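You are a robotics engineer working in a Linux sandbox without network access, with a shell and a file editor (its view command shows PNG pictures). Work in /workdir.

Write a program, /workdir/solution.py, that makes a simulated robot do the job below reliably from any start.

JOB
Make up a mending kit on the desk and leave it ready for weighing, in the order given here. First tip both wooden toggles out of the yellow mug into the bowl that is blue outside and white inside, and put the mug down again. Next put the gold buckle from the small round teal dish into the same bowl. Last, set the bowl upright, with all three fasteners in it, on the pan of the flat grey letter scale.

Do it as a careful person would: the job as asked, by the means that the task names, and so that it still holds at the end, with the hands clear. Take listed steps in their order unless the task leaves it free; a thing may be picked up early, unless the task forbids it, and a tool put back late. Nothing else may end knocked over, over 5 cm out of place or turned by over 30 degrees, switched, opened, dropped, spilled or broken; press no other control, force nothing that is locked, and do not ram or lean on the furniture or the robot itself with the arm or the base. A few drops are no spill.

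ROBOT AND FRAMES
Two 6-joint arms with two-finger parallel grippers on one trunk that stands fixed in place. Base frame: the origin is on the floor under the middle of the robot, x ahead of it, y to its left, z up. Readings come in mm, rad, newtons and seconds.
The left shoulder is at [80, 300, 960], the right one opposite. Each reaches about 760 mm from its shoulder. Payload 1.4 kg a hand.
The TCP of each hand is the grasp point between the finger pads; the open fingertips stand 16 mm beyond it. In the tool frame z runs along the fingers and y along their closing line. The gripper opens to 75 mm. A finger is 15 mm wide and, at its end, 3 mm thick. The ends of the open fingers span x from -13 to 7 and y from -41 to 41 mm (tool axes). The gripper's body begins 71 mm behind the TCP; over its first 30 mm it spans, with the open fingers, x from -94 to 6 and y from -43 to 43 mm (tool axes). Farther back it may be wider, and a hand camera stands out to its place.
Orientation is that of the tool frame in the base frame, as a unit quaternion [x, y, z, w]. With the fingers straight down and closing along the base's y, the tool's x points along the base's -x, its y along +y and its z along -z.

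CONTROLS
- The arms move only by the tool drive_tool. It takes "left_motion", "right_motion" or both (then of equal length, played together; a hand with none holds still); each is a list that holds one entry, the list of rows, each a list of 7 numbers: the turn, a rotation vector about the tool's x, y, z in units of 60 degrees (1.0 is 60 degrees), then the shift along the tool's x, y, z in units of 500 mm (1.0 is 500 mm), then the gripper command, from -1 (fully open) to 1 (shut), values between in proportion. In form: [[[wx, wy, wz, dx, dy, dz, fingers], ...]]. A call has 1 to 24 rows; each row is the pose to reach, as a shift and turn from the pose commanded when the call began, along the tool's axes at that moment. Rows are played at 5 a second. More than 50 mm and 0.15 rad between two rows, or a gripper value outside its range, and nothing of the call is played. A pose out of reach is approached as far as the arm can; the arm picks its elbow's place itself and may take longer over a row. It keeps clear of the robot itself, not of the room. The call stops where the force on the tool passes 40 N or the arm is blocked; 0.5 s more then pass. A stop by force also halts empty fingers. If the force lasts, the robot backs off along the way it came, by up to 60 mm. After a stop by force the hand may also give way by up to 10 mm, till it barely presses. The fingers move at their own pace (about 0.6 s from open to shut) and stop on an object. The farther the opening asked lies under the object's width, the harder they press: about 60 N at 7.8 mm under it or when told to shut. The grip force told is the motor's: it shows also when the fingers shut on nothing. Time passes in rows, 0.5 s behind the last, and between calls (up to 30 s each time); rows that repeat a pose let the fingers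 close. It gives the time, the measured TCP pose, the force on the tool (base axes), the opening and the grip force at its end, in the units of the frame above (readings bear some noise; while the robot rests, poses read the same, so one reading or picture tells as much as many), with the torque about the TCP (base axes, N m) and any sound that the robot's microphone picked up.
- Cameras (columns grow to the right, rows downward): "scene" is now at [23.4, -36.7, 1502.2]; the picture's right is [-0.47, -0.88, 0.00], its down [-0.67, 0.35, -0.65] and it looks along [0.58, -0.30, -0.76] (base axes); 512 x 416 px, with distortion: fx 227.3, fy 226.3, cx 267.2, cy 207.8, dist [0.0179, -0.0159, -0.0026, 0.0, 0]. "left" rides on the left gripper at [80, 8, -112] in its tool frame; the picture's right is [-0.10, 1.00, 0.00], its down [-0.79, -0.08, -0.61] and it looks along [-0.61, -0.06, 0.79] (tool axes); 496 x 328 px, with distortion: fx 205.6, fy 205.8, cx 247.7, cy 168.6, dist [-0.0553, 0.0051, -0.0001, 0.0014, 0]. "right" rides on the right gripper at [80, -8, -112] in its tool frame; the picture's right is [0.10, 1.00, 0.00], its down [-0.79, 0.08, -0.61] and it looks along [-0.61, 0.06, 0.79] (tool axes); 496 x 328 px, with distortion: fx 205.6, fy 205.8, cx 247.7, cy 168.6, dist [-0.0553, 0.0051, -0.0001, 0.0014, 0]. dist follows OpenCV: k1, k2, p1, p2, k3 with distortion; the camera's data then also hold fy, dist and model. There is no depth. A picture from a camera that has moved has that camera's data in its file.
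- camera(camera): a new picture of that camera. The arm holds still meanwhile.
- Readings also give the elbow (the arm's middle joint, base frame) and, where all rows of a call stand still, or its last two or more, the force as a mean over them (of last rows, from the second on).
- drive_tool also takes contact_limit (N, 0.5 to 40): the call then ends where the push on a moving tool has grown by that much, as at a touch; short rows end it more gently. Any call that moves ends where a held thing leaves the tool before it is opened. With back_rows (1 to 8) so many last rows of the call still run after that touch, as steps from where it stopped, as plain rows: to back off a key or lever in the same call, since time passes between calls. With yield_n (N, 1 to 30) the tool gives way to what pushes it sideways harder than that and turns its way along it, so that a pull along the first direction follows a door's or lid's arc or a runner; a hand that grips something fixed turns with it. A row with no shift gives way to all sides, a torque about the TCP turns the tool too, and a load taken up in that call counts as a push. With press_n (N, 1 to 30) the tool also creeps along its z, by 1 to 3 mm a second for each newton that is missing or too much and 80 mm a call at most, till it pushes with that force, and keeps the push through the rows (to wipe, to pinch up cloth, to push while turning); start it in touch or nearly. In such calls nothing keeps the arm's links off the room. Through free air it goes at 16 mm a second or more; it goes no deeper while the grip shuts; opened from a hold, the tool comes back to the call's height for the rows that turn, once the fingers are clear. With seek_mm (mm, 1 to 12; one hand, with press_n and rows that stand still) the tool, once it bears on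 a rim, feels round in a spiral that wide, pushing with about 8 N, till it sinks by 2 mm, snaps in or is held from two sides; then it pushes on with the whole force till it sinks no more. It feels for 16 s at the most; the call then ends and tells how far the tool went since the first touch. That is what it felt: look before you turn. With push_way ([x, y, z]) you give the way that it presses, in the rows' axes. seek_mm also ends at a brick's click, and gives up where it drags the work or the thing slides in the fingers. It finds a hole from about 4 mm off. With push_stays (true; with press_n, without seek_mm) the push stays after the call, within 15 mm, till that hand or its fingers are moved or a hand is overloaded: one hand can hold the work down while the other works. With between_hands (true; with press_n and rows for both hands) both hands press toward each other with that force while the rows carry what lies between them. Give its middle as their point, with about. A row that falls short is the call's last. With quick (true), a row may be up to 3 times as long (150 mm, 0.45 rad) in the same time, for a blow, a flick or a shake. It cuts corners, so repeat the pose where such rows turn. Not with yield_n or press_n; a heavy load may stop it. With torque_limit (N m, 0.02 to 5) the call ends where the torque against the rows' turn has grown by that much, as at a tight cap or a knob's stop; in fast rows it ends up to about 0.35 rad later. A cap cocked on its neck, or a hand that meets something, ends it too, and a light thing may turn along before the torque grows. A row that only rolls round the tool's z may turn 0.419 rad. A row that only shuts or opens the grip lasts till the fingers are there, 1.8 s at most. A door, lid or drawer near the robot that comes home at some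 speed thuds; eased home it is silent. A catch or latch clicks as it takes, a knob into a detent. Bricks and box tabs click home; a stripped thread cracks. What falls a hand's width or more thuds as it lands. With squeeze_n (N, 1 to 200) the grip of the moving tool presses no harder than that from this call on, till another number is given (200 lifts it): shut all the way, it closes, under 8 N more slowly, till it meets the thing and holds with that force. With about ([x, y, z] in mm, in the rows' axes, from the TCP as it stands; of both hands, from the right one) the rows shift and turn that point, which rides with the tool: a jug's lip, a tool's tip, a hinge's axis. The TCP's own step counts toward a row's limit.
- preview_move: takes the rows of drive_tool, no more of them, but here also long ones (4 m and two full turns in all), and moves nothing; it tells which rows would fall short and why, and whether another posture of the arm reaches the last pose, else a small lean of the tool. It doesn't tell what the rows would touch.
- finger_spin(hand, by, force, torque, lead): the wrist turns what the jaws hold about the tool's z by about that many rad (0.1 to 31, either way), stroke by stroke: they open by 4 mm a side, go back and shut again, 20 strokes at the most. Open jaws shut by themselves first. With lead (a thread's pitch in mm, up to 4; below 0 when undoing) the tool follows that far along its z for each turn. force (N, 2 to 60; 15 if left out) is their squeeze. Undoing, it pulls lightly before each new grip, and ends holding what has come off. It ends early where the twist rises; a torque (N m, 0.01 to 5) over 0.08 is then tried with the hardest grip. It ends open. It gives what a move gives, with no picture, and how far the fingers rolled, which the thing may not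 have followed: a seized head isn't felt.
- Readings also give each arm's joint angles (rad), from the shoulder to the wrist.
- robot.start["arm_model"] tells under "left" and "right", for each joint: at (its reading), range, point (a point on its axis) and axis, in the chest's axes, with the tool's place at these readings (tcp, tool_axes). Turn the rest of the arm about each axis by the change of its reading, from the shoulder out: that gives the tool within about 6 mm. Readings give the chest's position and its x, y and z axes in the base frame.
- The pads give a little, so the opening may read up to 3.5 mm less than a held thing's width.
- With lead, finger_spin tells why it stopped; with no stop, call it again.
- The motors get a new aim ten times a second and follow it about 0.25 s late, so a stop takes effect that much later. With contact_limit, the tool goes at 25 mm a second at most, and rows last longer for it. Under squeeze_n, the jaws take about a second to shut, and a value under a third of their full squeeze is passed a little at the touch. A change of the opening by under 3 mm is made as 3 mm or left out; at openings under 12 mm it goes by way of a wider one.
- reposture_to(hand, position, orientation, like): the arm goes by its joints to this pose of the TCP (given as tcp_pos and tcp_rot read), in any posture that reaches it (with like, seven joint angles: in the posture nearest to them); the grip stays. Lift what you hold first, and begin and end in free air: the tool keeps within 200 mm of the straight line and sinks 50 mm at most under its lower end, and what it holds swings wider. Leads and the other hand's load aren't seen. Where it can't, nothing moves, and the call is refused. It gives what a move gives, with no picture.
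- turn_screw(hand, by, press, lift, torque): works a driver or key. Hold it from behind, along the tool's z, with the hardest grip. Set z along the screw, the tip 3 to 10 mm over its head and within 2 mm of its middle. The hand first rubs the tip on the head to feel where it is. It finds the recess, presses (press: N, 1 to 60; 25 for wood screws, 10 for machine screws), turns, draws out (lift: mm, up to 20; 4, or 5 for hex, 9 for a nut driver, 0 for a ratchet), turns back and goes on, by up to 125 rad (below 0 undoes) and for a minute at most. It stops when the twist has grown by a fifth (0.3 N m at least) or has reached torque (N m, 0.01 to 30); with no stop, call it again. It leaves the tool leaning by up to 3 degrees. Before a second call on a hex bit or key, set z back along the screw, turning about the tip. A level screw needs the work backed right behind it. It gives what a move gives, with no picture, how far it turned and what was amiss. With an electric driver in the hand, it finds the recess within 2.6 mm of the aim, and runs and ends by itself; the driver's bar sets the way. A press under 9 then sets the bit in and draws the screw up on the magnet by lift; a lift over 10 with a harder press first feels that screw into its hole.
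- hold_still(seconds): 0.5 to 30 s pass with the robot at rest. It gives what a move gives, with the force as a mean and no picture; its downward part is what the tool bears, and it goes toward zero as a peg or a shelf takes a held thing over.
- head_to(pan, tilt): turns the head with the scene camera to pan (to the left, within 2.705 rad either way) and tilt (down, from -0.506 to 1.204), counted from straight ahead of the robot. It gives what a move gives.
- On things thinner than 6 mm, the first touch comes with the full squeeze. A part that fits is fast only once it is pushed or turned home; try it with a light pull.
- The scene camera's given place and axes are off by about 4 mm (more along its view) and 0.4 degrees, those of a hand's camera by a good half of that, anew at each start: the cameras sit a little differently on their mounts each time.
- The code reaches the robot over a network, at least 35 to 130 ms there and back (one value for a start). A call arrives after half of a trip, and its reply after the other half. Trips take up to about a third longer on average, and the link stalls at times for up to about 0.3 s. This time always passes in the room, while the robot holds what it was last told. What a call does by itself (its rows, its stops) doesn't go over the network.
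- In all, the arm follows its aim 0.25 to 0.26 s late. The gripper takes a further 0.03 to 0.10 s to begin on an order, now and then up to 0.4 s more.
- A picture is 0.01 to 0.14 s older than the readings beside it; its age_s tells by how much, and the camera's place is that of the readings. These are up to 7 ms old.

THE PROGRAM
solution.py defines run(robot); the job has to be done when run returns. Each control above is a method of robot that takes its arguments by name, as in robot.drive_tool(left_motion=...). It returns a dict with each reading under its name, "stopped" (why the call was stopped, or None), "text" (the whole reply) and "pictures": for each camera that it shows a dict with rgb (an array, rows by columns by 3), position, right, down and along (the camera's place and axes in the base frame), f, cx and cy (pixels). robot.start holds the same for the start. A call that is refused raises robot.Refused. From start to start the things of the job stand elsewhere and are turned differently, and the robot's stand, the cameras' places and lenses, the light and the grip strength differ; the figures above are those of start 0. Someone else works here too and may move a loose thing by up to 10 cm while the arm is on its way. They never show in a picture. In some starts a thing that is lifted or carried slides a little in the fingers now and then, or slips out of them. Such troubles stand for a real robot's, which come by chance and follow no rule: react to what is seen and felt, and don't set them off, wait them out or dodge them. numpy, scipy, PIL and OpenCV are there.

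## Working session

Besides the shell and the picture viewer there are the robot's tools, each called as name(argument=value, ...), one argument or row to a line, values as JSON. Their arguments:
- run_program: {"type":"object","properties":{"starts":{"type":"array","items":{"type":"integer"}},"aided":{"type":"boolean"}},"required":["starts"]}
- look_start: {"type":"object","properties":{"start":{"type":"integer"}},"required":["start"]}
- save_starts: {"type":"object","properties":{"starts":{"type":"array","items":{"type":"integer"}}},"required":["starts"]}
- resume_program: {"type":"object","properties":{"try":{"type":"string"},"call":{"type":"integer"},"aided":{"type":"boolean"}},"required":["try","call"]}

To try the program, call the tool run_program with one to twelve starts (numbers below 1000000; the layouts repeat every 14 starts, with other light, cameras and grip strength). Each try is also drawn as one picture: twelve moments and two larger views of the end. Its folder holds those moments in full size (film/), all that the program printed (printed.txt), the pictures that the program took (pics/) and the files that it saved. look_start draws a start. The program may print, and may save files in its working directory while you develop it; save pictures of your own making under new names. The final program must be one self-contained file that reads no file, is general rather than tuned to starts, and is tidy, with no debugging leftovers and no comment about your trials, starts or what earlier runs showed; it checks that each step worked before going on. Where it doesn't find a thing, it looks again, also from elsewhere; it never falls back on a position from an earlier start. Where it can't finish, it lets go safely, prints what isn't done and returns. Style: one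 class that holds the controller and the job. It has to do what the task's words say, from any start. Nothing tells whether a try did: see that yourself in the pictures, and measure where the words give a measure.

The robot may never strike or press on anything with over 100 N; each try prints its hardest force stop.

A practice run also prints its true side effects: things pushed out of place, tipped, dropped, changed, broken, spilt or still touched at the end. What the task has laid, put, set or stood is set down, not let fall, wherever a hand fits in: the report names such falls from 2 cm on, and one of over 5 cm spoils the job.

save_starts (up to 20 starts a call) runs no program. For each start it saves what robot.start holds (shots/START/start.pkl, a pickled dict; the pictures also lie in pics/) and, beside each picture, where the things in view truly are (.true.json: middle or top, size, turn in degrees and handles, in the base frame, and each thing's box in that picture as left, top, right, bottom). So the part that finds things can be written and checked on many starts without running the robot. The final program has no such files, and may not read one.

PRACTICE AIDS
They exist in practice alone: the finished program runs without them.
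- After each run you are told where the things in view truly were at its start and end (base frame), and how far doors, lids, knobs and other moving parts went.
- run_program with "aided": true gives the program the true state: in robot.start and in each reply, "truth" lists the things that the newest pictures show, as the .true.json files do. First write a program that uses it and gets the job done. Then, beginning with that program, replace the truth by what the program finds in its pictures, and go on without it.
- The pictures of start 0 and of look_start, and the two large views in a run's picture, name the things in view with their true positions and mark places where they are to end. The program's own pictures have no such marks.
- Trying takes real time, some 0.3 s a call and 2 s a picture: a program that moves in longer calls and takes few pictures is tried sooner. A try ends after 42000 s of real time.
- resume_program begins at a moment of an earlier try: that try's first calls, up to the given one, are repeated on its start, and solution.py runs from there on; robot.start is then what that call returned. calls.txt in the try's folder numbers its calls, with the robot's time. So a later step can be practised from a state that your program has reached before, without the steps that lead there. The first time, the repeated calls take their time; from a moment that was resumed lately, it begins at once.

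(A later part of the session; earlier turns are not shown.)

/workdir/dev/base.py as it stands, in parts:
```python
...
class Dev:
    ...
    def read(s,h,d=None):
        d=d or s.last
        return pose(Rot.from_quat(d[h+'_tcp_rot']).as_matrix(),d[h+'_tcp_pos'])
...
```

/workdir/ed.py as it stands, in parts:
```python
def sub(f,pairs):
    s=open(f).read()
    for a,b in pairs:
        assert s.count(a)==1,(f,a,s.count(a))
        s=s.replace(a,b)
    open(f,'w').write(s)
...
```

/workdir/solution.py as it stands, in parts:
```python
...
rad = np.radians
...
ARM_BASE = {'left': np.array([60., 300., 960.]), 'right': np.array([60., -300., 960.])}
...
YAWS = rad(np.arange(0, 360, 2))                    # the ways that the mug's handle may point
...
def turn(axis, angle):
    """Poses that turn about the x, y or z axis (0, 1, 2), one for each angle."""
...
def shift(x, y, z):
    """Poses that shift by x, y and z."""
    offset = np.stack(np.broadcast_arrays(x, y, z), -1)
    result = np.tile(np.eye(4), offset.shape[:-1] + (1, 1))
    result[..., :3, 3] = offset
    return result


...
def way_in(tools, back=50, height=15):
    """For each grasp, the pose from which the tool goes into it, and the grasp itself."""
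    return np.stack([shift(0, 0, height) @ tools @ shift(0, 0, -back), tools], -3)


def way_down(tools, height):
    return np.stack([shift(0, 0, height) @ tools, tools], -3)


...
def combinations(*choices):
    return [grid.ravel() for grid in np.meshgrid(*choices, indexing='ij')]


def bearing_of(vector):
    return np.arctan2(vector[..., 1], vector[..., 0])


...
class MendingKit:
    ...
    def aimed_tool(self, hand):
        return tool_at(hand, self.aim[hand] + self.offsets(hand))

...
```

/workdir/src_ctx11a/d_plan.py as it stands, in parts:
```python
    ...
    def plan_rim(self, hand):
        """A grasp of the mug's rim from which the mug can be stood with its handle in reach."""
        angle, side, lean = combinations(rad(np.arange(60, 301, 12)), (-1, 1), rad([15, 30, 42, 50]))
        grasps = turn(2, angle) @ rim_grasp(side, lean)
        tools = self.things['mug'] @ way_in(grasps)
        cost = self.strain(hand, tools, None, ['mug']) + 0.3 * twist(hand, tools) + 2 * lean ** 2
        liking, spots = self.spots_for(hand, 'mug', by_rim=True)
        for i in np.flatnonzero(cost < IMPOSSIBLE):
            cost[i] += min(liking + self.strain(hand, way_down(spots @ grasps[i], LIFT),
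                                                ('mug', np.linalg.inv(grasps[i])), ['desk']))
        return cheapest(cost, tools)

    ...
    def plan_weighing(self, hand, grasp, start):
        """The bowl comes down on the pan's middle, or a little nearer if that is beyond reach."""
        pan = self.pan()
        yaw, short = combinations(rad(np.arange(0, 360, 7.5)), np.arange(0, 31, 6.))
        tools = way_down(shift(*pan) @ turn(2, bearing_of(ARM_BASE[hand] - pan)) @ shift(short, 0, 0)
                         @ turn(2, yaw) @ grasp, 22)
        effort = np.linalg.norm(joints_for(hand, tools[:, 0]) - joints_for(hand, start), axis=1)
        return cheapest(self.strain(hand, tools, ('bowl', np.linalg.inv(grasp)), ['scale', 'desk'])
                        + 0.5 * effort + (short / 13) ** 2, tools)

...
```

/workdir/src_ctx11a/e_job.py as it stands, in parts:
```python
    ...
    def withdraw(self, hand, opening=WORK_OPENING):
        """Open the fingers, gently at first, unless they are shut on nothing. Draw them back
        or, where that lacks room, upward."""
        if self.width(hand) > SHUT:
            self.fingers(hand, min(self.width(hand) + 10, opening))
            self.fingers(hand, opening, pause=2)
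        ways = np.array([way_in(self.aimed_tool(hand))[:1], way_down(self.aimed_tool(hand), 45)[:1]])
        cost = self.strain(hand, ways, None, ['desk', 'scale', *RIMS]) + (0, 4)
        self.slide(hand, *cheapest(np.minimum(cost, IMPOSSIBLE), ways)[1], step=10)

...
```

```bash
cd /workdir && cat src/c_see.py
```

```text
    # ------------------------------------------------------------------ seeing

    def camera_pose(self, view, estimate=None):
        error = (self.estimate if estimate is None else estimate)[SLOTS[view['name']]]
        if view['name'] == 'scene':
            return view['given'] @ nudged(error)
        return tool_at(view['name'], view['joints'] + error) @ view['mount']

    def pixels(self, view, points):
        return project(view, self.camera_pose(view), points)

    def take_view(self, name):
        """A new picture, with its colours and with the pixels that the robot leaves free."""
        view = dict(self.robot.camera(camera=name)['pictures'][name], name=name)
        view.update(colour_layers(view['rgb']))
        axes = np.stack([view['right'], view['down'], view['along']], 1)
        view['given'] = pose_from(Rotation.from_matrix(axes), view['position'])
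        if name != 'scene':
            view['joints'] = self.read_joints(name)
            view['mount'] = np.linalg.solve(self.read_tool(name), view['given'])
        view['free'] = np.ones(view['light'].shape, np.float32)
        for hand in HANDS:
            for part in self.robot_parts(hand, own=hand == name):
                if carried(np.linalg.inv(view['given']), part)[:, 2].min() > 5:
                    paint(view['free'], self.pixels(view, part), 0)
        view['open'] = view['free'].copy()
        for hand in HANDS:
            if self.held[hand]:
                self.cover(view, view['free'], self.held[hand][0], self.held_pose(hand))
        return view

    def robot_parts(self, hand, own):
        """Convex clouds of points round an arm's parts; only the gripper for its own camera."""
        *frames, tool = arm_frames(hand, self.joints(hand))
        inner, spare = self.width(hand) / 2, 2 if own else 8
        finger = np.array([(x, inner + y, z) for x, z, thick in
                           ((7 + spare, 16 + spare, 4), (-13 - spare, 16 + spare, 4),
                            (6 + spare, -52, 20), (6 + spare, -75, 20), (-94 - spare, -68, 20))
                           for y in (-spare, thick + spare)])
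        body = np.stack(combinations((8, -96), (-48, 48), (-62, -101)), 1)
        parts = [carried(tool, part) for part in (finger, finger * (1, -1, 1), body)]
        if own:
            return parts
        ball = np.vstack([ring(1, 0, 12), ring(0.7, 0.7, 8), ring(0.7, -0.7, 8), [(0, 0, 1)]])
        shoulder, elbow, wrist, swing = (frame[:3, 3] for frame in frames[1:5])
        palm, lens = carried(tool, np.array([(-44, 0, -100), HAND_CAMERA]))
        fore = carried(frames[2], np.array([(-60., 0, 0)]))[0]
        rods = ((shoulder, elbow, 55), (elbow, fore, 62), (fore, wrist, 45), (wrist, swing, 48),
                (swing, palm, 46), (palm, lens, 24))
        return parts + [np.vstack([a + radius * ball, b + radius * ball]) for a, b, radius in rods]

    def holder(self, name):
        return next((hand for hand, load in self.held.items() if load and load[0] == name), None)

    def held_pose(self, hand):
        return self.tool(hand) @ self.held[hand][1]

    def grasp(self, hand):
        """The tool's pose in the frame of the thing that it holds."""
        return np.linalg.inv(self.held[hand][1])

    def cover(self, view, mask, name, pose):
        """Strike from a mask what a thing hides."""
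        points = outline(name)
        points = carried(pose, points + 0.1 * (points - points.mean(0)))
        paint(mask, self.pixels(view, points), 0)

    def from_above(self, view, layers, middle, height, half, step):
        """Layers of a picture, resampled on a level square; and the places of its cells."""
        x, y = stencil(half, step)
        places = np.stack([middle[0] + x, middle[1] + y, np.full(x.shape, height)], -1)
        pixels = self.pixels(view, places)
        return [sample(layer, pixels) for layer in layers], places

    def search_area(self, name, everywhere):
        """Middle and radius of the area in which a thing is looked for."""
        if everywhere or name not in self.things:
            return np.array([450., 0.]), 620.
        return self.things[name][:2, 3], 150.

    def guesses(self, view, name, everywhere):
        """Poses in which a round thing may stand: as it was, and where its colours show."""
        (radius, height), foot = RIMS[name], DESK
        if name in self.things:
            last = self.things[name]
            foot = self.ground(last) if name in self.handled else DESK
            yield last if name == 'bowl' and last[2, 2] < 1 else shift(*last[:2, 3], foot)
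        inner = view[INNER_COLOURS[name]]
        outer = view['wood'] if name == 'dish' else 1 - inner
        middle, reach = self.search_area(name, everywhere)
        (inner, outer, yellow, free), places = self.from_above(
            view, (inner, outer, view['yellow'], view['free']), middle, foot + height,
            reach + 100, 4)
        distance = np.hypot(*stencil(1.6 * radius, 4)) / radius
        score = (share(inner, free, (distance > 0.45) & (distance < 0.88))
                 * share(outer, free, (distance > 1.1) & (distance < 1.3)))
        if name == 'mug':
            score *= ramp(share(yellow, free, (distance > 1) & (distance < 1.6)), 0.01, 0.07)
        score[np.linalg.norm(places[..., :2] - middle, axis=-1) > reach] = 0
        for _ in range(4):
            place = places[peak(score)]
            if score.max() > 0.3 and elevation(view['given'][:3, 3] - place) > rad(22):
                yield shift(*place[:2], foot)
            score[np.linalg.norm(places - place, axis=-1) < radius] = 0

    def edges_beside(self, view, colour, pixels, reach):
        """For each pixel of a closed line round a colour, the edge beside it: its pixel, its
        normal, whether there is one, and whether one could have been seen."""
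        along = np.roll(pixels, -1, 0) - np.roll(pixels, 1, 0)
        normals = along[:, ::-1] * (1, -1) / (np.linalg.norm(along, axis=1)[:, None] + 1e-9)
        normals *= np.sign(((pixels - pixels.mean(0)) * normals).sum())
        steps = np.arange(-reach - 2.5, reach + 2.6, 0.5)
        lines = pixels[:, None] + steps[:, None] * normals[:, None]
        rgb, light, blue, inside, free = (sample(view[layer], lines)
                                          for layer in ('smooth', 'light', 'blue', colour, 'free'))
        slope = np.linalg.norm(rgb[:, 6:-4] - rgb[:, 4:-6], axis=2)
        free = np.minimum(free[:, :-10], free[:, 10:]) > 0.99
        goes_on = np.minimum(inside[:, 8:-2], inside[:, 10:])
        if colour in ('plain', 'navy'):
            strength = light if colour == 'plain' else 2 * blue - light
            goes_on *= ramp(strength[:, 10:] - strength[:, :-10], -0.6, -0.15)
        fitting = slope * free * inside[:, 1:-9] * (1 - goes_on)
        row, best = np.arange(len(pixels)), np.clip(fitting.argmax(1), 1, slope.shape[1] - 2)
        before, top, after = (slope[row, best + i] for i in (-1, 0, 1))
        between = (before - after) / np.minimum(2 * (before - 2 * top + after), -1e-6)
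        edges = pixels + (steps[5:-5][best] + np.clip(between, -1, 1) / 2)[:, None] * normals
        found = (fitting[row, best] > 5) & (fitting.argmax(1) == best)
        return edges, normals, found, free[:, free.shape[1] // 2]

    def fit_lines(self, view, colours, expected, start, covariance, active):
        """Adjust a Gaussian estimate till the closed lines that it expects lie on edges.

        expected maps the estimate to one array of pixels for each line. The estimate ends with
        one spare number for each line, by which it may appear too wide. Gives the new estimate,
        its covariance, and the share of each line that the picture bears out.
        """
        values, known = start.copy(), np.linalg.inv(covariance)
        nudges = np.eye(len(start))[active] * 1e-4
        size = expected(start).std(1).max()
        for reach in np.minimum((28, 16, 8, 4, 3), max(0.8 * size, 6)):
            edges, normals, found, visible = map(np.array, zip(*(
                self.edges_beside(view, colour, pixels, reach)
                for colour, pixels in zip(colours, expected(values)))))
            if found.sum() < 12:
                return start, covariance, np.zeros(len(colours))

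            def misses(guess):
                return ((expected(guess) - edges) * normals).sum(-1) + guess[-len(colours):, None]

            for _ in range(3):
                miss = misses(values)[found]
                slopes = np.stack([misses(values + nudge)[found] - miss for nudge in nudges]) / 1e-4
                weighted = slopes / (1 + (miss * 5 / reach) ** 2) / max(reach / 6, 1) ** 2
                information, pull = known.copy(), known @ (values - start)
                information[np.ix_(active, active)] += weighted @ slopes.T
                pull[active] += weighted @ miss
                values = values - np.linalg.solve(information, pull)
        hits = (found & (np.abs(misses(values)) < 1.2)).sum(1)
        likely = (values - start) @ known @ (values - start) < 70
        return values, np.linalg.inv(information), likely * hits / np.maximum(visible.sum(1), 34)

    def look(self, camera, everywhere=False):
        """Take a picture and bring the things' places and the camera's error up to date.
        The view's 'seen' names the things that it shows."""
        view = self.take_view(camera)
        if camera != 'scene':
            change = np.linalg.norm(view['joints'] - self.looked_from[camera])
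            drift = OFFSET_SPREAD * (0.15 + 0.3 * min(change, 1))
            self.covariance[SLOTS[camera], SLOTS[camera]] += drift ** 2
            self.looked_from[camera] = view['joints']
        standing = [name for name in RIMS if not self.holder(name)]
        standing.sort(key=lambda name: np.linalg.norm(
            self.estimate[SLOTS[name]] - view['given'][:2, 3]) / RIMS[name][0])
        view['seen'] = {name for name in standing if any(
            self.measure(view, name, guess) for guess in self.guesses(view, name, everywhere))}
        for name in self.things.keys() & standing:
            way = self.estimate[SLOTS[name]] - self.things[name][:2, 3]
            self.things[name] = shift(*way, 0) @ self.things[name]
        if camera == 'scene' and self.find_scale(view, everywhere):
            view['seen'].add('scale')
        if 'dish' in self.things and self.buckle_in_dish is not None:
            self.things['buckle'] = self.things['dish'] @ self.buckle_in_dish
        return view

    def shows(self, view, name):
        if name == 'buckle':
            return view['name'] != 'scene' and self.find_buckle(view)
        return (name in view['seen'] or name == 'mug' and self.find_fallen_mug(view)
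                or name == 'bowl' and name in self.handled and self.find_leaning_bowl(view))

    def part_in_view(self, view, points):
        return sample(view['free'], self.pixels(view, points)[None]).mean()

    def hides(self, view, name):
        """Whether the robot and its load hide most of a thing's place."""
        around = carried(self.things[name], ring(*RIMS.get(name, (90., 0.))))
        return self.part_in_view(view, around) < 0.55

    def measure(self, view, name, guess):
        """Fit a round thing near a guessed pose. If the picture bears it out, take it into
        the estimate, either as standing where it was or as having been moved."""
        lines = lines_of(name, np.linalg.solve(guess, self.camera_pose(view))[:3, 3])
        if not lines:
            return False
        size, stance = len(self.estimate), shift(*-guess[:2, 3], 0) @ guess
        fresh, points = size + np.arange(2), carried(stance, np.array(list(lines.values())))
        start = np.r_[self.estimate, guess[:2, 3], np.zeros(len(lines))]
        covariance = np.diag(np.r_[np.zeros(size), 30., 30., [0.4] * len(lines)] ** 2)
        covariance[:size, :size] = self.covariance

        def expected(values):
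            return project(view, self.camera_pose(view, values), points + (*values[fresh], 0))

        active = np.r_[SLOTS[view['name']], size:len(start)]
        values, covariance, shown = self.fit_lines(view, lines, expected, start, covariance, active)
        gap = np.eye(len(values))[fresh] - np.eye(len(values))[SLOTS[name]]
        weight = np.linalg.inv(gap @ covariance @ gap.T + 2. * np.eye(2))
        nearby = name in self.things and np.linalg.norm(gap @ values) < 25
        unmoved = name in self.things and gap @ values @ weight @ gap @ values < 14
        if shown.max() < (0.55 if nearby and unmoved else 0.7):
            return False
        place = shift(*values[fresh], 0) @ stance
        camera = np.linalg.solve(place, self.camera_pose(view, values))
        if name == 'bowl' and not (nearby or self.looks_like_bowl(view, camera)):
            return False
        if name == 'mug':
            matches = self.mug_matches(view, camera)
            view['mugness'] = matches.max()
            if matches.max() < (0.35 if nearby else 0.55):
                return False
            trust = 1. if 'plain' in lines else 0.1
            kept = 1 - trust * (0.3 if nearby else 1)
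            self.handle_signs = trust * matches + kept * self.handle_signs
            place = self.mug_place = place @ turn(2, YAWS[self.handle_signs.argmax()])
        if unmoved:
            gain = covariance @ gap.T @ weight
            values, covariance = values - gain @ gap @ values, covariance - gain @ gap @ covariance
        keep = np.arange(size)
        keep[SLOTS[name]] = fresh
        self.estimate = values[keep]
        self.covariance = (covariance + covariance.T)[np.ix_(keep, keep)] / 2
        self.things[name] = place
        return True

    def note_place(self, name, pose, doubt):
        """Record where a round thing should be now, give or take so many mm."""
        slot = SLOTS[name]
        self.things[name] = shift(*pose[:3, 3]) @ turn(2, bearing_of(pose[:, 0]))
        self.estimate[slot] = pose[:2, 3]
        self.covariance[slot, :] = self.covariance[:, slot] = 0
        self.covariance[slot, slot] = doubt ** 2
        if name == 'mug':
            self.handle_signs = 0.3 / doubt * np.cos(YAWS - bearing_of(pose[:, 0]))

    def looks_like_bowl(self, view, camera):
        """Whether a rim, seen from a camera pose in its own frame, is darker or bluer just
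        outside than inside."""
        toward = turn(2, bearing_of(camera[:, 3]) + rad(np.arange(-60, 61, 5)))
        near, far = (project(view, camera, carried(toward, np.array(points))) for points in (
            [(74., 0, 63), (72, 0, 57), (70, 0, 51)], [(-70., 0, 58), (-64, 0, 44)]))
        colours = [sample(view['smooth'], pixels)[sample(view['free'], pixels) > 0.99]
                   for pixels in (near, far)]
        if min(map(len, colours)) < 8:
            return False
        red, green, blue = np.log((np.median(colours[0], 0) + 6) / (np.median(colours[1], 0) + 6))
        view['bowlcol'] = blue - red, green
        return blue - red > 0.1 or green < -0.25

    def mug_matches(self, view, camera, yaws=YAWS):
        """For each yaw, the overlap of the picture's colours with those of a mug so turned, seen
        from a camera pose in the unturned mug's frame. Its mouth is plain, its base is not."""
        around = project(view, camera, np.vstack([ring(90, -20), ring(90, MUG_HEIGHT + 20)]))
        near, body, end = np.zeros((3, *view['yellow'].shape), np.float32)
        level = np.clip(camera[2, 3], 0, MUG_HEIGHT)
        paint(near, around, 1)
        paint(body, project(view, camera, wall_line('mug', camera[:3, 3])), 1)
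        paint(end, project(view, camera, ring(RIMS['mug'][0], level)), float(level != camera[2, 3]))
        left, top, width, height = cv2.boundingRect(near.astype(np.uint8))
        yellow, plain, free, near, body, end = (
            image[top:top + height, left:left + width]
            for image in (view['yellow'], view['plain'], view['free'], near, body, end))
        mouth, plain = (end * free).sum() * (level > 0), (plain * end * free).sum()
        bar = np.array([(x, y, z) for x, z in ((4, 0), (-4, 0), (0, 4), (0, -4)) for y in (-7, 7)])
        knots = np.insert(HANDLE, 1, 0, axis=1)[:, None] + bar
        pieces = np.concatenate([knots[1:], knots[:-1]], axis=1)
        matches = []
        for handle in project(view, camera, carried(turn(2, yaws)[:, None], pieces)) - (left, top):
            shape = body.copy()
            for piece in handle:
                paint(shape, piece, 1)
            shape *= (1 - end) * free
            both = (shape * yellow).sum() + min(mouth, plain)
            either = shape.sum() + (yellow * near * free).sum() + mouth + plain - both
            matches.append(both / (either + 1))
        return np.array(matches)

    def find_fallen_mug(self, view):
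        """Look for the mug lying on the desk or propped up, where most yellow shows."""
        middle, reach = self.search_area('mug', everywhere=True)
        (yellow, free), places = self.from_above(
            view, (view['yellow'], view['free']), middle, DESK + MUG_RADIUS, reach, 4)
        score = share(yellow, free, np.hypot(*stencil(50, 4)) < 50)
        if self.mug_place is None or score.max() < 0.4:
            return False
        camera, (x, y, _) = self.camera_pose(view), places[peak(score)]
        steps = np.eye(6, 5, -1) * (15, 15, 0.3, -0.2, 0)

        def misfit(values):
            pose = fallen_pose(*values)
            return 0.05 * pose[2, 2] - self.mug_matches(view, np.linalg.solve(pose, camera), [0])[0]

        guesses = np.transpose(combinations(x, y, rad(np.arange(0, 360, 30)), rad([55, 90]), (-1, 1)))
        for kept in (48, 10, 3):
            guesses = [minimize(misfit, guess, method='Nelder-Mead',
                                options={'initial_simplex': guess + steps, 'maxfev': 50}).x
                       for guess in sorted(guesses, key=misfit)[:kept]]
        best = min(guesses, key=misfit)
        pose = fallen_pose(*best)
        view['fallen'] = [(round(misfit(s), 2), s[:2].round(), np.degrees(wrapped(s[2:])).round()) for s in sorted(guesses, key=misfit)]
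        view['part'] = self.part_in_view(view, carried(pose, outline('mug')))
        if misfit(best) > -0.75 or self.part_in_view(view, carried(pose, outline('mug'))) < 0.55:
            return False
        self.note_place('mug', pose, 10.)
        self.things['mug'] = pose
        return True

    def find_leaning_bowl(self, view):
        """Look for the bowl near its last place, propped up with its foot's edge on the desk."""
        pose = self.things['bowl']
        for _ in range(2):
            change, shown = self.fit_pose(view, np.linalg.solve(pose, self.camera_pose(view)),
                                          'bowl', np.eye(4), (25, 25, 3, 0.2, 0.2, 0.01))
            pose = pose @ change
            pose[2, 3] = DESK + WALLS['bowl'][0, 0] * np.hypot(*pose[:2, 2])
        if shown < 0.7 or not rad(50) < elevation(pose[:3, 2]) < rad(85):
            return False
        self.note_place('bowl', pose, 10.)
        self.things['bowl'] = pose
        return True

    def gauge(self, hand):
        """Measure how a held vessel sits in the fingers, if the hand's camera can tell."""
        name, in_tool = self.held[hand]
        if name not in WALLS:
            return
        view = self.take_view(hand)
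        view['free'] = view['open']
        guesses = [shift(*-sunk * self.tool(hand)[2, :3]) @ in_tool for sunk in (0, 12, 24)]
        for _ in range(2):
            guesses, shown = zip(*(self.fit_pose(view, view['mount'], name, guess, HOLD_SPREAD)
                                   for guess in guesses))
        if max(shown) > 0.5:
            self.held[hand] = name, guesses[np.argmax(shown)]

    def fit_pose(self, view, camera, name, guess, spread):
        """Shift and turn a vessel's guessed pose, within a spread, till the picture shows it so.
        Gives that pose and the share of its lines that the picture bears out."""
        lines = lines_of(name, np.linalg.solve(guess, camera)[:3, 3])
        if not lines:
            return guess, 0.
        points = carried(guess, np.array(list(lines.values())))
        spread = np.r_[spread, [0.4] * len(lines)]

        def expected(values):
            return project(view, camera, carried(nudged(values[:6]), points))

        values, _, shown = self.fit_lines(view, lines, expected, 0 * spread, np.diag(spread ** 2),
                                          np.arange(len(spread)))
        return nudged(values[:6]) @ guess, shown.mean()

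    def beside_vessels(self, view):
        """The pixels that the robot, the mug and the bowl leave free."""
        free = view['free'].copy()
        for name in ('mug', 'bowl'):
            if name in self.things and not self.holder(name):
                self.cover(view, free, name, self.things[name])
        return free

    def find_scale(self, view, everywhere):
        """Look for the grey slab on the wood; it takes a clearer picture to find it anew than to
        find it where it was. Its pose's x points away from its display."""
        free, known = self.beside_vessels(view), self.things.get('scale')
        (middle, reach), yaws = self.search_area('scale', everywhere), rad(np.arange(0, 180, 10))
        for step in (8., 3.):
            (grey, wood, seen), places = self.from_above(
                view, (view['plain'], view['wood'], free), middle, DESK + SCALE_HEIGHT * 0.7,
                reach + 160, step)
            scores = []
            for yaw in yaws:
                out = beyond(SCALE_SIZE, *stencil(170, step, yaw))
                score = (share(grey, seen, (out < 0) & (out > -22))
                         * share(wood, seen, (out > 4) & (out < 26)))
                if known is not None:
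                    away = np.linalg.norm(places[..., :2] - known[:2, 3], axis=-1)
                    score += ((0.05 + 0.1 * ramp(away, 30, 6))
                              * ramp(abs(np.sin(yaw - bearing_of(known[:, 0]))), 0.7, 0.1))
                score[np.linalg.norm(places[..., :2] - middle[:2], axis=-1) > reach] = 0
                scores.append((score.max(), places[peak(score)], yaw))
            likeness, middle, yaw = max(scores, key=lambda entry: entry[0])
            reach, yaws = 20, yaw + rad(np.arange(-8, 9, 2))
        view['scale'] = likeness
        if likeness < 0.72:
            return False
        scale = shift(*middle[:2], DESK + SCALE_HEIGHT) @ turn(2, yaw)
        evidence = [self.display_tint(view, free, scale @ turn(2, way)) for way in (0, np.pi)]
        if known is not None:
            evidence[int(known[:3, 0] @ scale[:3, 0] < 0)] += 0.6 * DISPLAY_TINT
        self.things['scale'] = scale @ turn(2, np.pi * np.argmax(evidence))
        return True

    def display_tint(self, view, free, scale):
        """How much greener than its surround the place is where this pose puts the display."""
        x, y = np.mgrid[-97:-60:2, -42:43:2].astype(float)
        pixels = self.pixels(view, carried(scale, np.stack([x, y, 0 * x], -1)))
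        green, seen = -sample(view['red'] + view['blue'], pixels), sample(free, pixels) > 0.99
        if seen.mean() < 0.7:
            return DISPLAY_TINT / 2
        out = beyond(DISPLAY_SIZE, x + DISPLAY_SHIFT, y)
        return green[seen & (out < 0)].mean() - np.median(green[seen & (out > 4)])

    def find_buckle(self, view):
        """Look for the buckle in the dish and, failing that, round its last place."""
        last, dish = self.things['buckle'], self.things['dish']
        areas = [(dish[:3, 3] + (0, 0, DISH_FLOOR), 42)] * ('dish' in view['seen'])
        for middle, half in areas + [((*last[:2, 3], self.ground(last)), 150)]:
            pose = self.match_buckle(view, middle, half)
            if pose is not None:
                pose = self.things['buckle'] = pose @ turn(2, np.pi * (pose[:, 0] @ last[:, 0] < 0))
                in_dish = middle[2] == dish[2, 3] + DISH_FLOOR
                self.buckle_in_dish = np.linalg.solve(dish, pose) if in_dish else None
                return True
        return False

    def ground(self, pose):
        """The height of the desk or the scale under a pose."""
        over_scale = 'scale' in self.things and np.all(
            np.abs(np.linalg.solve(self.things['scale'], pose)[:2, 3]) < np.array(SCALE_SIZE) / 2)
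        return DESK + SCALE_HEIGHT * over_scale

    def match_buckle(self, view, middle, half):
        """The pose of the gold frame lying level with a point, x along its length, or None."""
        free, foot, yaws = self.beside_vessels(view), middle[2], rad(np.arange(0, 180, 9))
        for step in (1.3, 0.7):
            (gold, seen), places = self.from_above(
                view, (view['gold'], free), middle, foot + 3, half + 25, step)
            seen, scores = (seen > 0.99).astype(np.float32), []
            for yaw in yaws:
                along, across = stencil(25, step, yaw)
                out = beyond(BUCKLE_SIZE, along, across)
                bars, area = (out < 0) & ((out > -2.8) | (np.abs(along) < 1.3)), out < 5
                bars = cv2.GaussianBlur(bars.astype(np.float32), (0, 0), 1 / step)
                mean, square = (share(gold ** power, seen, area, 1e-3) for power in (1, 2))
                spread = np.sqrt(np.maximum(square - mean ** 2, 0) + 0.04 ** 2)
                score = (share(gold, seen, bars, 1e-3) - mean) / spread
                score *= share(seen, np.ones_like(seen), area) > 0.7
                score *= np.linalg.norm(places[..., :2] - middle[:2], axis=-1) < half
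                scores.append((score.max() * bars[area].mean() / bars[area].std(),
                               places[peak(score)], yaw))
            likeness, middle, yaw = max(scores, key=lambda entry: entry[0])
            half, yaws = 4, yaw + rad(np.arange(-8, 9, 2))
        view['buckle'] = likeness
        return shift(*middle[:2], foot) @ turn(2, yaw) if likeness > 0.5 else None

    def bowl_contents(self, view):
        """How many toggles show in the bowl, and whether the buckle does, by their colours."""
        bowl, (radius, height) = self.things['bowl'], RIMS['bowl']
        inside = np.zeros_like(view['free'])
        paint(inside, self.pixels(view, carried(bowl, ring(radius - 5, height))), 1)
        (red, blue, inside), places = self.from_above(
            view, (view['red'], view['blue'], inside * view['free']), bowl[:2, 3],
            bowl[2, 3] + BOWL_FLOOR + 8, 60, 1)
        inside = (inside > 0.99) & (np.linalg.norm(places[..., :2] - bowl[:2, 3], axis=-1) < 60)
        if not inside.any():
            return 0, False
        red, blue = (layer[inside] - np.median(layer[inside]) for layer in (red, blue))
        golden = (-blue - 1.2 * red > 0.09) & (blue < -0.18)
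        brown = (red > max(0.55 * red.max(), 0.12)) & ~golden
        view['areas'] = int(brown.sum()), int(golden.sum())
        return round(brown.sum() / TOGGLE_AREA), golden.sum() > 0.2 * BUCKLE_AREA
```

```bash
cd /workdir && python3 - <<'E'
import re
s=open('src/c_see.py').read()
out=[]
for l in s.split('\n'):
    if re.match(r"\s+view\['(scale|buckle|areas|mugness|bowlcol|fallen|part)'\] =", l) and '# DEV' not in l:
        l+='  # DEV'
    out.append(l)
open('src/c_see.py','w').write('\n'.join(out))
E
cat > build.sh <<'E'
#!/bin/bash
# ./build.sh | ./build.sh dev | ./build.sh dev "'buckle',3,25"
cd /workdir; cat src/a_head.py src/b_motion.py src/c_see.py src/d_plan.py src/e_job.py > solution.py
[ "$1" = dev ] && cat dev/tail.py >> solution.py
[ "$1" = dev ] || sed -i '/# DEV$/d' solution.py
[ -n "$2" ] && cat dev/drop.py >> solution.py && echo "_DROP = ($2)" >> solution.py
python3 -c "import ast;ast.parse(open('/workdir/solution.py').read())" && wc -l solution.py
E
./build.sh; grep -c DEV solution.py; awk 'length>100{print FILENAME": "FNR": "length}' solution.py; python3 -m pyflakes solution.py 2>&1 | head; grep -n "LET GO\|Trouble" -B6 -A3 runs/038_start212/log.txt | cut -c1-200 | head -60
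```

```text
1608 solution.py
0
solution.py: 823: 102
solution.py: 1093: 101
solution.py: 1180: 101
solution.py: 1464: 101
python3.13: No module named pyflakes
40-#57 fingers left 0 -> 23.1 err [-0.5 -0.5 10.1] -> [-0.8 -0.8 10.2] F [-1.4, 2.0, 7.1]
41-  INHAND #58 buckle tilt-off 0 loc [-15. -10.  13.] w 23.1
42-#58 settle left [-3.  -1.1 -1.6] -> [-3.  -1.1 -1.6] in 0 tcp [319. 116. 805.]
43-  offsets left [-0.9  0.7 -0.6  4.2 -1.3  0.2] lean 21 w 23.1
44-#60 settle left [-0.2  0.8 -2.4] -> [-0.9 -0.1 -0.6] in 2 tcp [343.  73. 869.]
45-#63 look scene: bowl[-17.   0.] dish[-18.   1.] mug[-16.   3.]+2deg scale[-18.  -1.] (scale 1.09) (mugness 0.83)
46:LET GO 67
47-#68 fingers left 33 -> 33.2 err [0. 0. 0.] -> [-0.2  0.1 -0.2] F [1.7, 0.9, 6.7]
48-#69 fingers left 33 -> 33.2 err [-0.2  0.1 -0.2] -> [-0.4  0.2 -0.5] F [0.1, 0.8, 6.8]
49-  MOVED #71 bowl [13. 94.  0.] tcp-to-it 240
```

```bash
cd /workdir && grep -n "LET GO" -B12 -A3 runs/038_start215/log.txt | cut -c1-200 | head -60; cat dev/tail.py | head -120
```

```text
24-  contents (514, 0) (2, np.False_)
25-#38 look scene: bowl[-6.  2.] dish[-8.  2.] scale[-5.  3.] (scale 1.01)
26-  FALLEN 38 scene False -0.87[ 619. -281.][-71. 104.  57.] 0.33 [([625.0, -289.0, 807.0], 0)]
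27-#40 look right: mug[-5.  1.]+2deg (mugness 0.94)
28-PICK buckle t 62.1
29-#42 look right: bowl[-5. -0.] dish[-9. -1.]
30-  buckle True 0.76 [371.  27. 764.]
31-#44 settle right [-1.3 -1.   0.7] -> [-1.3 -1.   0.7] in 0 tcp [364.  33. 846.]
32-#45 look scene: mug[-3.  2.]+4deg scale[-5.  0.] (scale 1.11) (mugness 0.85)
33-#46 look right: dish[-8.  0.]
34-  buckle True 0.84 [370.  28. 764.]
35-#48 fingers right 48 -> 47.7 err [-1.  -0.4  1.4] -> [-0.9  0.4  1.3] F [0.9, -0.6, 1.1]
36:LET GO 50
37-#51 fingers right 48 -> 47.7 err [0. 0. 0.] -> [0. 0. 0.] F [-1.7, -2.1, 0.8]
38-#52 fingers right 48 -> 47.7 err [0. 0. 0.] -> [0. 0. 0.] F [-2.2, -0.2, 1.4]
39-#57 look scene: bowl[-5.  1.] dish[-8.  0.] mug[-3.  1.]+4deg scale[-5.  0.] (scale 1.11) (mugness 0.87)


# ---- dev logging
import pickle as _pk, traceback as _tb, time as _time
np.set_printoptions(precision=1, suppress=True, linewidth=200)
_log, _txt = [], []
def _say(*a): _txt.append(' '.join(str(x) for x in a))
class _Spy:
    def __init__(s, r): s._r = r; s.start = r.start; s.Refused = r.Refused; s.n = 0; s.truth = r.start.get('truth'); s.pics = 0
    def __getattr__(s, name):
        f = getattr(s._r, name)
        def call(**kw):
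            s.n += 1
            out = f(**kw)
            if name == 'camera': s.truth = out.get('truth')
            if out.get('stopped'): _say('  STOP', s.n, out['text'][:400].replace('\n', ' | '))
            for l in out['text'].splitlines():
                if 'sound' in l or 'heard' in l or 'microphone' in l: _say('  SOUND', s.n, l)
            _log.append((name, kw, {k: v for k, v in out.items() if k != 'pictures'}))
            return out
        return call
_N = {'mug': 'mug', 'bowl': 'cereal bowl', 'dish': 'trinket dish', 'buckle': 'belt buckle', 'scale': 'letter scale pan'}
_views = []; _KEYS = ('rgb', 'position', 'right', 'down', 'along', 'f', 'fy', 'cx', 'cy', 'dist')
class _Dev(MendingKit):
    def look(self, camera, everywhere=False):
        state = self._state()
        v = MendingKit.look(self, camera, everywhere)
        _views.append((self.robot.n, camera, everywhere, state, {k: v[k] for k in ('rgb', 'position', 'right', 'down', 'along', 'f', 'fy', 'cx', 'cy', 'dist') if k in v}, self.robot.truth))
        o = f'#{self.robot.n} look {camera}:'
        T = {t['name']: t for t in self.robot.truth or []}
        for n in sorted(v['seen']):
            p = self.pan() if n == 'scale' else self.things[n][:3, 3]
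            t = T.get(_N[n])
            if t is None: o += f' {n}@{p[:2].round()}'; continue
            c = np.array((t.get('centre') or t['top'])[:2], float)
            y = rad(t.get('yaw', 0))
            if n == 'mug': c -= 19 * np.array([np.cos(y), np.sin(y)])
            o += f' {n}{(p[:2] - c).round()}'
            if n in ('mug', 'buckle'): o += '%+.0fdeg' % np.degrees(wrapped(bearing_of(self.things[n][:, 0]) - y))
        for k in ('scale', 'buckle', 'mugness'):
            if k in v: o += f' ({k} {v[k]:.2f})'
        _say(o)
        return v
    def bowl_contents(self, view):
        r = MendingKit.bowl_contents(self, view)
        _say('  contents', view.get('areas'), r); return r
    def find_buckle(self, view):
        r = MendingKit.find_buckle(self, view); _say('  buckle', r, '%.2f' % view['buckle'], self.things['buckle'][:3, 3].round()); return r
    def find_fallen_mug(self, view):
        r = MendingKit.find_fallen_mug(self, view)
        if 'fallen' in view: _say('  FALLEN', self.robot.n, view['name'], r, ' '.join(f'{a:.2f}{b}{c}' for a, b, c in view['fallen'][:1]), '%.2f' % view['part'], [(t['centre'], t['tilt']) for t in self.robot.truth or [] if t['name'] == 'mug'])
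        return r
    def fit_lines(self, view, *a):
        r = MendingKit.fit_lines(self, view, *a); view['fit'] = r[2].round(2).tolist(); return r
    def take_view(self, name):
        self._v = v = MendingKit.take_view(self, name); return v
    def gauge(self, hand):
        if self.held[hand][0] == 'buckle': return
        state = self._state(); a = self.grasp(hand); MendingKit.gauge(self, hand); v = self._v
        _views.append((self.robot.n, hand, 'gauge', state, {k: v[k] for k in _KEYS if k in v}, self.robot.truth))
        d = np.linalg.solve(a, self.grasp(hand)); T = {t['name']: t for t in self.robot.truth or []}
        _say(f'#{self.robot.n} GAUGE', d[:3, 3].round(), np.degrees(rotation_vector(d)).round(), 'tcp at', self.grasp(hand)[:3, 3].round(), v.get('fit'), 'tilt %.0f true %s' % (np.degrees(np.arccos(min(self.held_pose(hand)[2, 2], 1))), T.get(_N[self.held[hand][0]], {}).get('tilt')))
    def _state(self): return _pk.dumps({k: v for k, v in self.__dict__.items() if k not in ('robot', '_v')})
    def settle(self, hand, tolerance=2.5):
        e0 = (self.tool(hand) - self.aimed_tool(hand))[:3, 3]; n = self.robot.n
        MendingKit.settle(self, hand, tolerance)
        _say(f'#{n} settle {hand} {e0} -> {(self.tool(hand) - self.aimed_tool(hand))[:3, 3]} in {self.robot.n - n} tcp {self.tool(hand)[:3, 3].round()}')
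    def fingers(self, hand, opening, pause=3, **o):
        e0 = (self.tool(hand) - self.aimed_tool(hand))[:3, 3]
        MendingKit.fingers(self, hand, opening, pause, **o)
        _say(f"#{self.robot.n} fingers {hand} {opening:.0f} -> {self.width(hand)} err {e0} -> {(self.tool(hand) - self.aimed_tool(hand))[:3, 3]} F {self.reading.get(hand + '_wrist_force')}")
    def pick_up(self, name, plan):
        _say('PICK', name, 't', self.reading['clock']); h = MendingKit.pick_up(self, name, plan)
        _say('  offsets', h, np.degrees(self.offsets(h)), 'lean %.0f' % np.degrees(np.arccos(-self.tool(h)[2, 2])), 'w', self.width(h)); return h
    def send(self, hand, commands, **o):
        try: MendingKit.send(self, hand, commands, **o)
        finally: self.track(hand)
    _last = None; _where = {}
    def track(self, hand):
        T = {t['name']: t for t in self.reading.get('truth') or []}
        name = self.held[hand][0] if self.held[hand] else None
        for n in ('mug', 'bowl', 'dish', 'buckle', 'scale'):
            t = T.get(_N[n])
            if t is None: continue
            c = np.array(t.get('centre') or t['top'], float)
            if n == name: self._where.pop(n, None); continue
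            if n in self._where and np.linalg.norm(c - self._where[n]) > 6 and not (n == 'buckle' and name == 'bowl'):
                _say(f'  MOVED #{self.robot.n} {n} {c - self._where[n]} tcp-to-it {np.linalg.norm(self.tool(hand)[:3, 3] - c):.0f}')
            self._where[n] = c
        if name is None or _N[name] not in T: self._last = None if name is None else self._last; return
        t = T[_N[name]]; P = self.held_pose(hand)
        loc = np.linalg.solve(self.tool(hand), np.r_[np.array(t['centre']) + (self.things['bowl'][:3, 3] - np.array(T['cereal bowl']['centre']) if 0 else 0), 1])[:3]
        d = t.get('tilt', 0) - np.degrees(np.arccos(np.clip(P[2, 2], -1, 1)))
        if self._last is None or abs(d - self._last) > 4: _say(f'  INHAND #{self.robot.n} {name} tilt-off {d:.0f} loc {loc.round()} w {self.width(hand)}')
        self._last = d
    def let_go(self):
        _say('LET GO', self.robot.n); MendingKit.let_go(self)
def run(robot):
    k = _Dev(_Spy(robot))
    try: k.run()
    except Exception: print(_tb.format_exc()[-900:])
    finally:
        _say('END t', k.reading['clock'], 'calls', k.robot.n)
        open('log.txt', 'w').write('\n'.join(_txt) + '\n'); _pk.dump(_log, open('log.pkl', 'wb')); _pk.dump(_views, open('views.pkl', 'wb'))
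```

```bash
cd /workdir && cat ed.py && python3 - <<'E'
from ed import sub
sub('src/c_see.py',[("""        guesses = np.transpose(combinations(x, y, rad(np.arange(0, 360, 30)), rad([55, 90]), (-1, 1)))
""","""        guesses = np.transpose(combinations(x, y, YAWS[::15], rad([55, 90]), (-1, 1)))
""")])
sub('src/d_plan.py',[("""        angle, side, lean = combinations(rad(np.arange(60, 301, 12)), (-1, 1), rad([15, 30, 42, 50]))
""","""        angle, side, lean = combinations(rad(np.arange(60, 301, 12)), (-1, 1),
                                         rad([15, 30, 42, 50]))
"""),("""        tools = way_down(shift(*pan) @ turn(2, bearing_of(ARM_BASE[hand] - pan)) @ shift(short, 0, 0)
                         @ turn(2, yaw) @ grasp, 22)
""","""        tools = way_down(shift(*pan) @ turn(2, bearing_of(ARM_BASE[hand] - pan))
                         @ shift(short, 0, 0) @ turn(2, yaw) @ grasp, 22)
""")])
sub('src/e_job.py',[("""        ways = np.array([way_in(self.aimed_tool(hand))[:1], way_down(self.aimed_tool(hand), 45)[:1]])
""","""        tool = self.aimed_tool(hand)
        ways = np.array([way_in(tool)[:1], way_down(tool, 45)[:1]])
""")])
E
./build.sh; awk 'length>100{print FILENAME": "FNR": "length}' solution.py; python3 t_log.py 038_start212 62 68 2>&1 | cut -c1-260 | head -40
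```

```text
def sub(f,pairs):
    s=open(f).read()
    for a,b in pairs:
        assert s.count(a)==1,(f,a,s.count(a))
        s=s.replace(a,b)
    open(f,'w').write(s)
def between(f,a,b):
    s=open(f).read();i=s.index(a);return s[i:s.index(b,i)]
1610 solution.py
62 left 2 t 106.5 [349.6, 73.1, 881.7] w 23.1 g 51.8 F [-1.3, -1.1, -4.9] T [-0.01, -0.04, 0.04]  ["left joints allow a turn about the tool's z of:[1.571, -2.618]"]
63 camera {'camera': 'scene'}
64 left 2 t 107.7 [352.1, 71.6, 884.2] w 23.1 g 51.7 F [1.7, -0.2, -1.0] T [0.05, 0.0, -0.06]  ["left joints allow a turn about the tool's z of:[1.571, -2.618]"]
65 left 10 t 110.3 [412.3, -52.8, 820.5] w 23.1 g 51.6 F [-5.8, 5.7, 3.7] T [-0.08, 0.05, -0.03]  ["left joints allow a turn about the tool's z of:[1.571, -2.618]"]
66 left 3 t 111.5 [412.4, -52.5, 821.8] w 33.2 g 0.1 F [-1.0, 0.6, -0.4] T [0.0, 0.0, 0.0]  ["left hand out of reach, approached as far as the arm can:row 1 (row 1: the arm can't take that pose from this posture; short by 0.0 mm and 0.052 ra", "left joints all
67 left 1 t 112.2 [411.3, -51.8, 806.9] w 33.2 g 0.6 F [0.6, 1.4, 8.9] T [0.18, 0.28, -0.01]  ["left joints allow a turn about the tool's z of:[1.571, -2.618]"]
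68 left 3 t 113.4 [411.1, -51.7, 806.7] w 33.2 g 0.5 F [1.7, 0.9, 6.7] T [0.06, 0.2, -0.02]  ["left joints allow a turn about the tool's z of:[1.571, -2.618]"]
```

```bash
cd /workdir && python3 - <<'E'
import pickle,numpy as np
np.set_printoptions(precision=3,suppress=True,linewidth=200)
L=pickle.load(open('runs/038_start212/log.pkl','rb'))
for i in range(63,68):
    n,kw,o=L[i]
    print(i+1,n,o.get('left_joint angles'),o.get('left_tcp_pos'))
    if 'left_motion' in kw:
        r=np.array(kw['left_motion'][0]); print((r*[60,60,60,500,500,500,1])[-2:])
    print([l for l in o['text'].splitlines() if 'reach' in l or 'command' in l])
L=pickle.load(open('runs/038_start215/log.pkl','rb'))
for i in range(47,51):
    n,kw,o=L[i]
    print(i+1,n,o.get('right_joint angles'),o.get('right_tcp_pos'),o.get('right_elbow'),o.get('left_tcp_pos'),o.get('left_joint angles'))
    print([l for l in o['text'].splitlines() if 'reach' in l or 'command' in l])
E
```

```text
64 drive_tool [0.34, 0.162, 0.0, 2.649, -0.761, 0.674, -0.447] [352.1, 71.6, 884.2]
[[-0.117  0.058  0.08  -0.16   0.171  0.976  1.   ]
 [-0.117  0.058  0.08  -0.16   0.171  0.976  1.   ]]
[]
65 drive_tool [0.696, 0.616, 0.0, 1.822, 0.016, 1.18, -0.494] [412.3, -52.8, 820.5]
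[[  1.231  28.622  -1.887  39.744  15.176 138.757   1.   ]
 [  1.322  32.082  -1.963  47.424  15.578 148.477   1.   ]]
[]
66 drive_tool [0.695, 0.614, 0.0, 1.822, 0.019, 1.175, -0.494] [412.4, -52.5, 821.8]
[[-0.     0.    -0.     0.     0.     0.     0.117]
 [-0.     0.    -0.     0.     0.     0.     0.117]]
["left hand out of reach, approached as far as the arm can: row 1 (row 1: the arm can't take that pose from this posture; short by 0.0 mm and 0.052 rad)"]
67 drive_tool [0.698, 0.642, 0.0, 1.848, -0.04, 1.182, -0.494] [411.3, -51.8, 806.9]
[[ 0.369  2.864 -0.498 17.359 -4.554  9.748  0.117]]
[]
68 drive_tool [0.698, 0.642, 0.0, 1.848, -0.04, 1.182, -0.494] [411.1, -51.7, 806.7]
[[ 0.    -0.     0.     0.     0.     0.     0.117]
 [ 0.     0.     0.     0.     0.     0.     0.117]]
[]
48 drive_tool [0.99, 0.892, 0.0, 1.093, 1.169, 1.737, -1.306] [369.9, 46.0, 851.5] [184.1, -111.9, 1125.8] [298.5, 244.1, 884.9] [0.201, 0.133, 0.0, 2.072, 0.935, 1.578, 0.19]
[]
49 drive_tool [0.986, 0.906, 0.0, 1.148, 1.094, 1.737, -1.306] [371.4, 45.0, 831.5] [186.1, -110.0, 1122.9] [298.5, 244.1, 884.9] [0.201, 0.133, 0.0, 2.072, 0.935, 1.578, 0.19]
['right hand out of reach, approached as far as the arm can: row 4 (row 4: the arm would meet the other arm; short by 10.0 mm and 0.0 rad)']
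50 drive_tool [0.986, 0.904, 0.0, 1.148, 1.094, 1.737, -1.306] [371.5, 45.0, 831.5] [186.1, -110.0, 1122.9] [298.5, 244.1, 884.9] [0.201, 0.133, 0.0, 2.072, 0.935, 1.578, 0.19]
['right hand out of reach, approached as far as the arm can: row 1 (row 1: the arm would meet the other arm; short by 9.0 mm and 0.017 rad)']
51 drive_tool [0.986, 0.904, 0.0, 1.148, 1.094, 1.737, -1.306] [371.5, 45.0, 831.5] [186.1, -110.0, 1122.9] [298.5, 244.1, 884.9] [0.201, 0.133, 0.0, 2.072, 0.935, 1.578, 0.19]
[]
```

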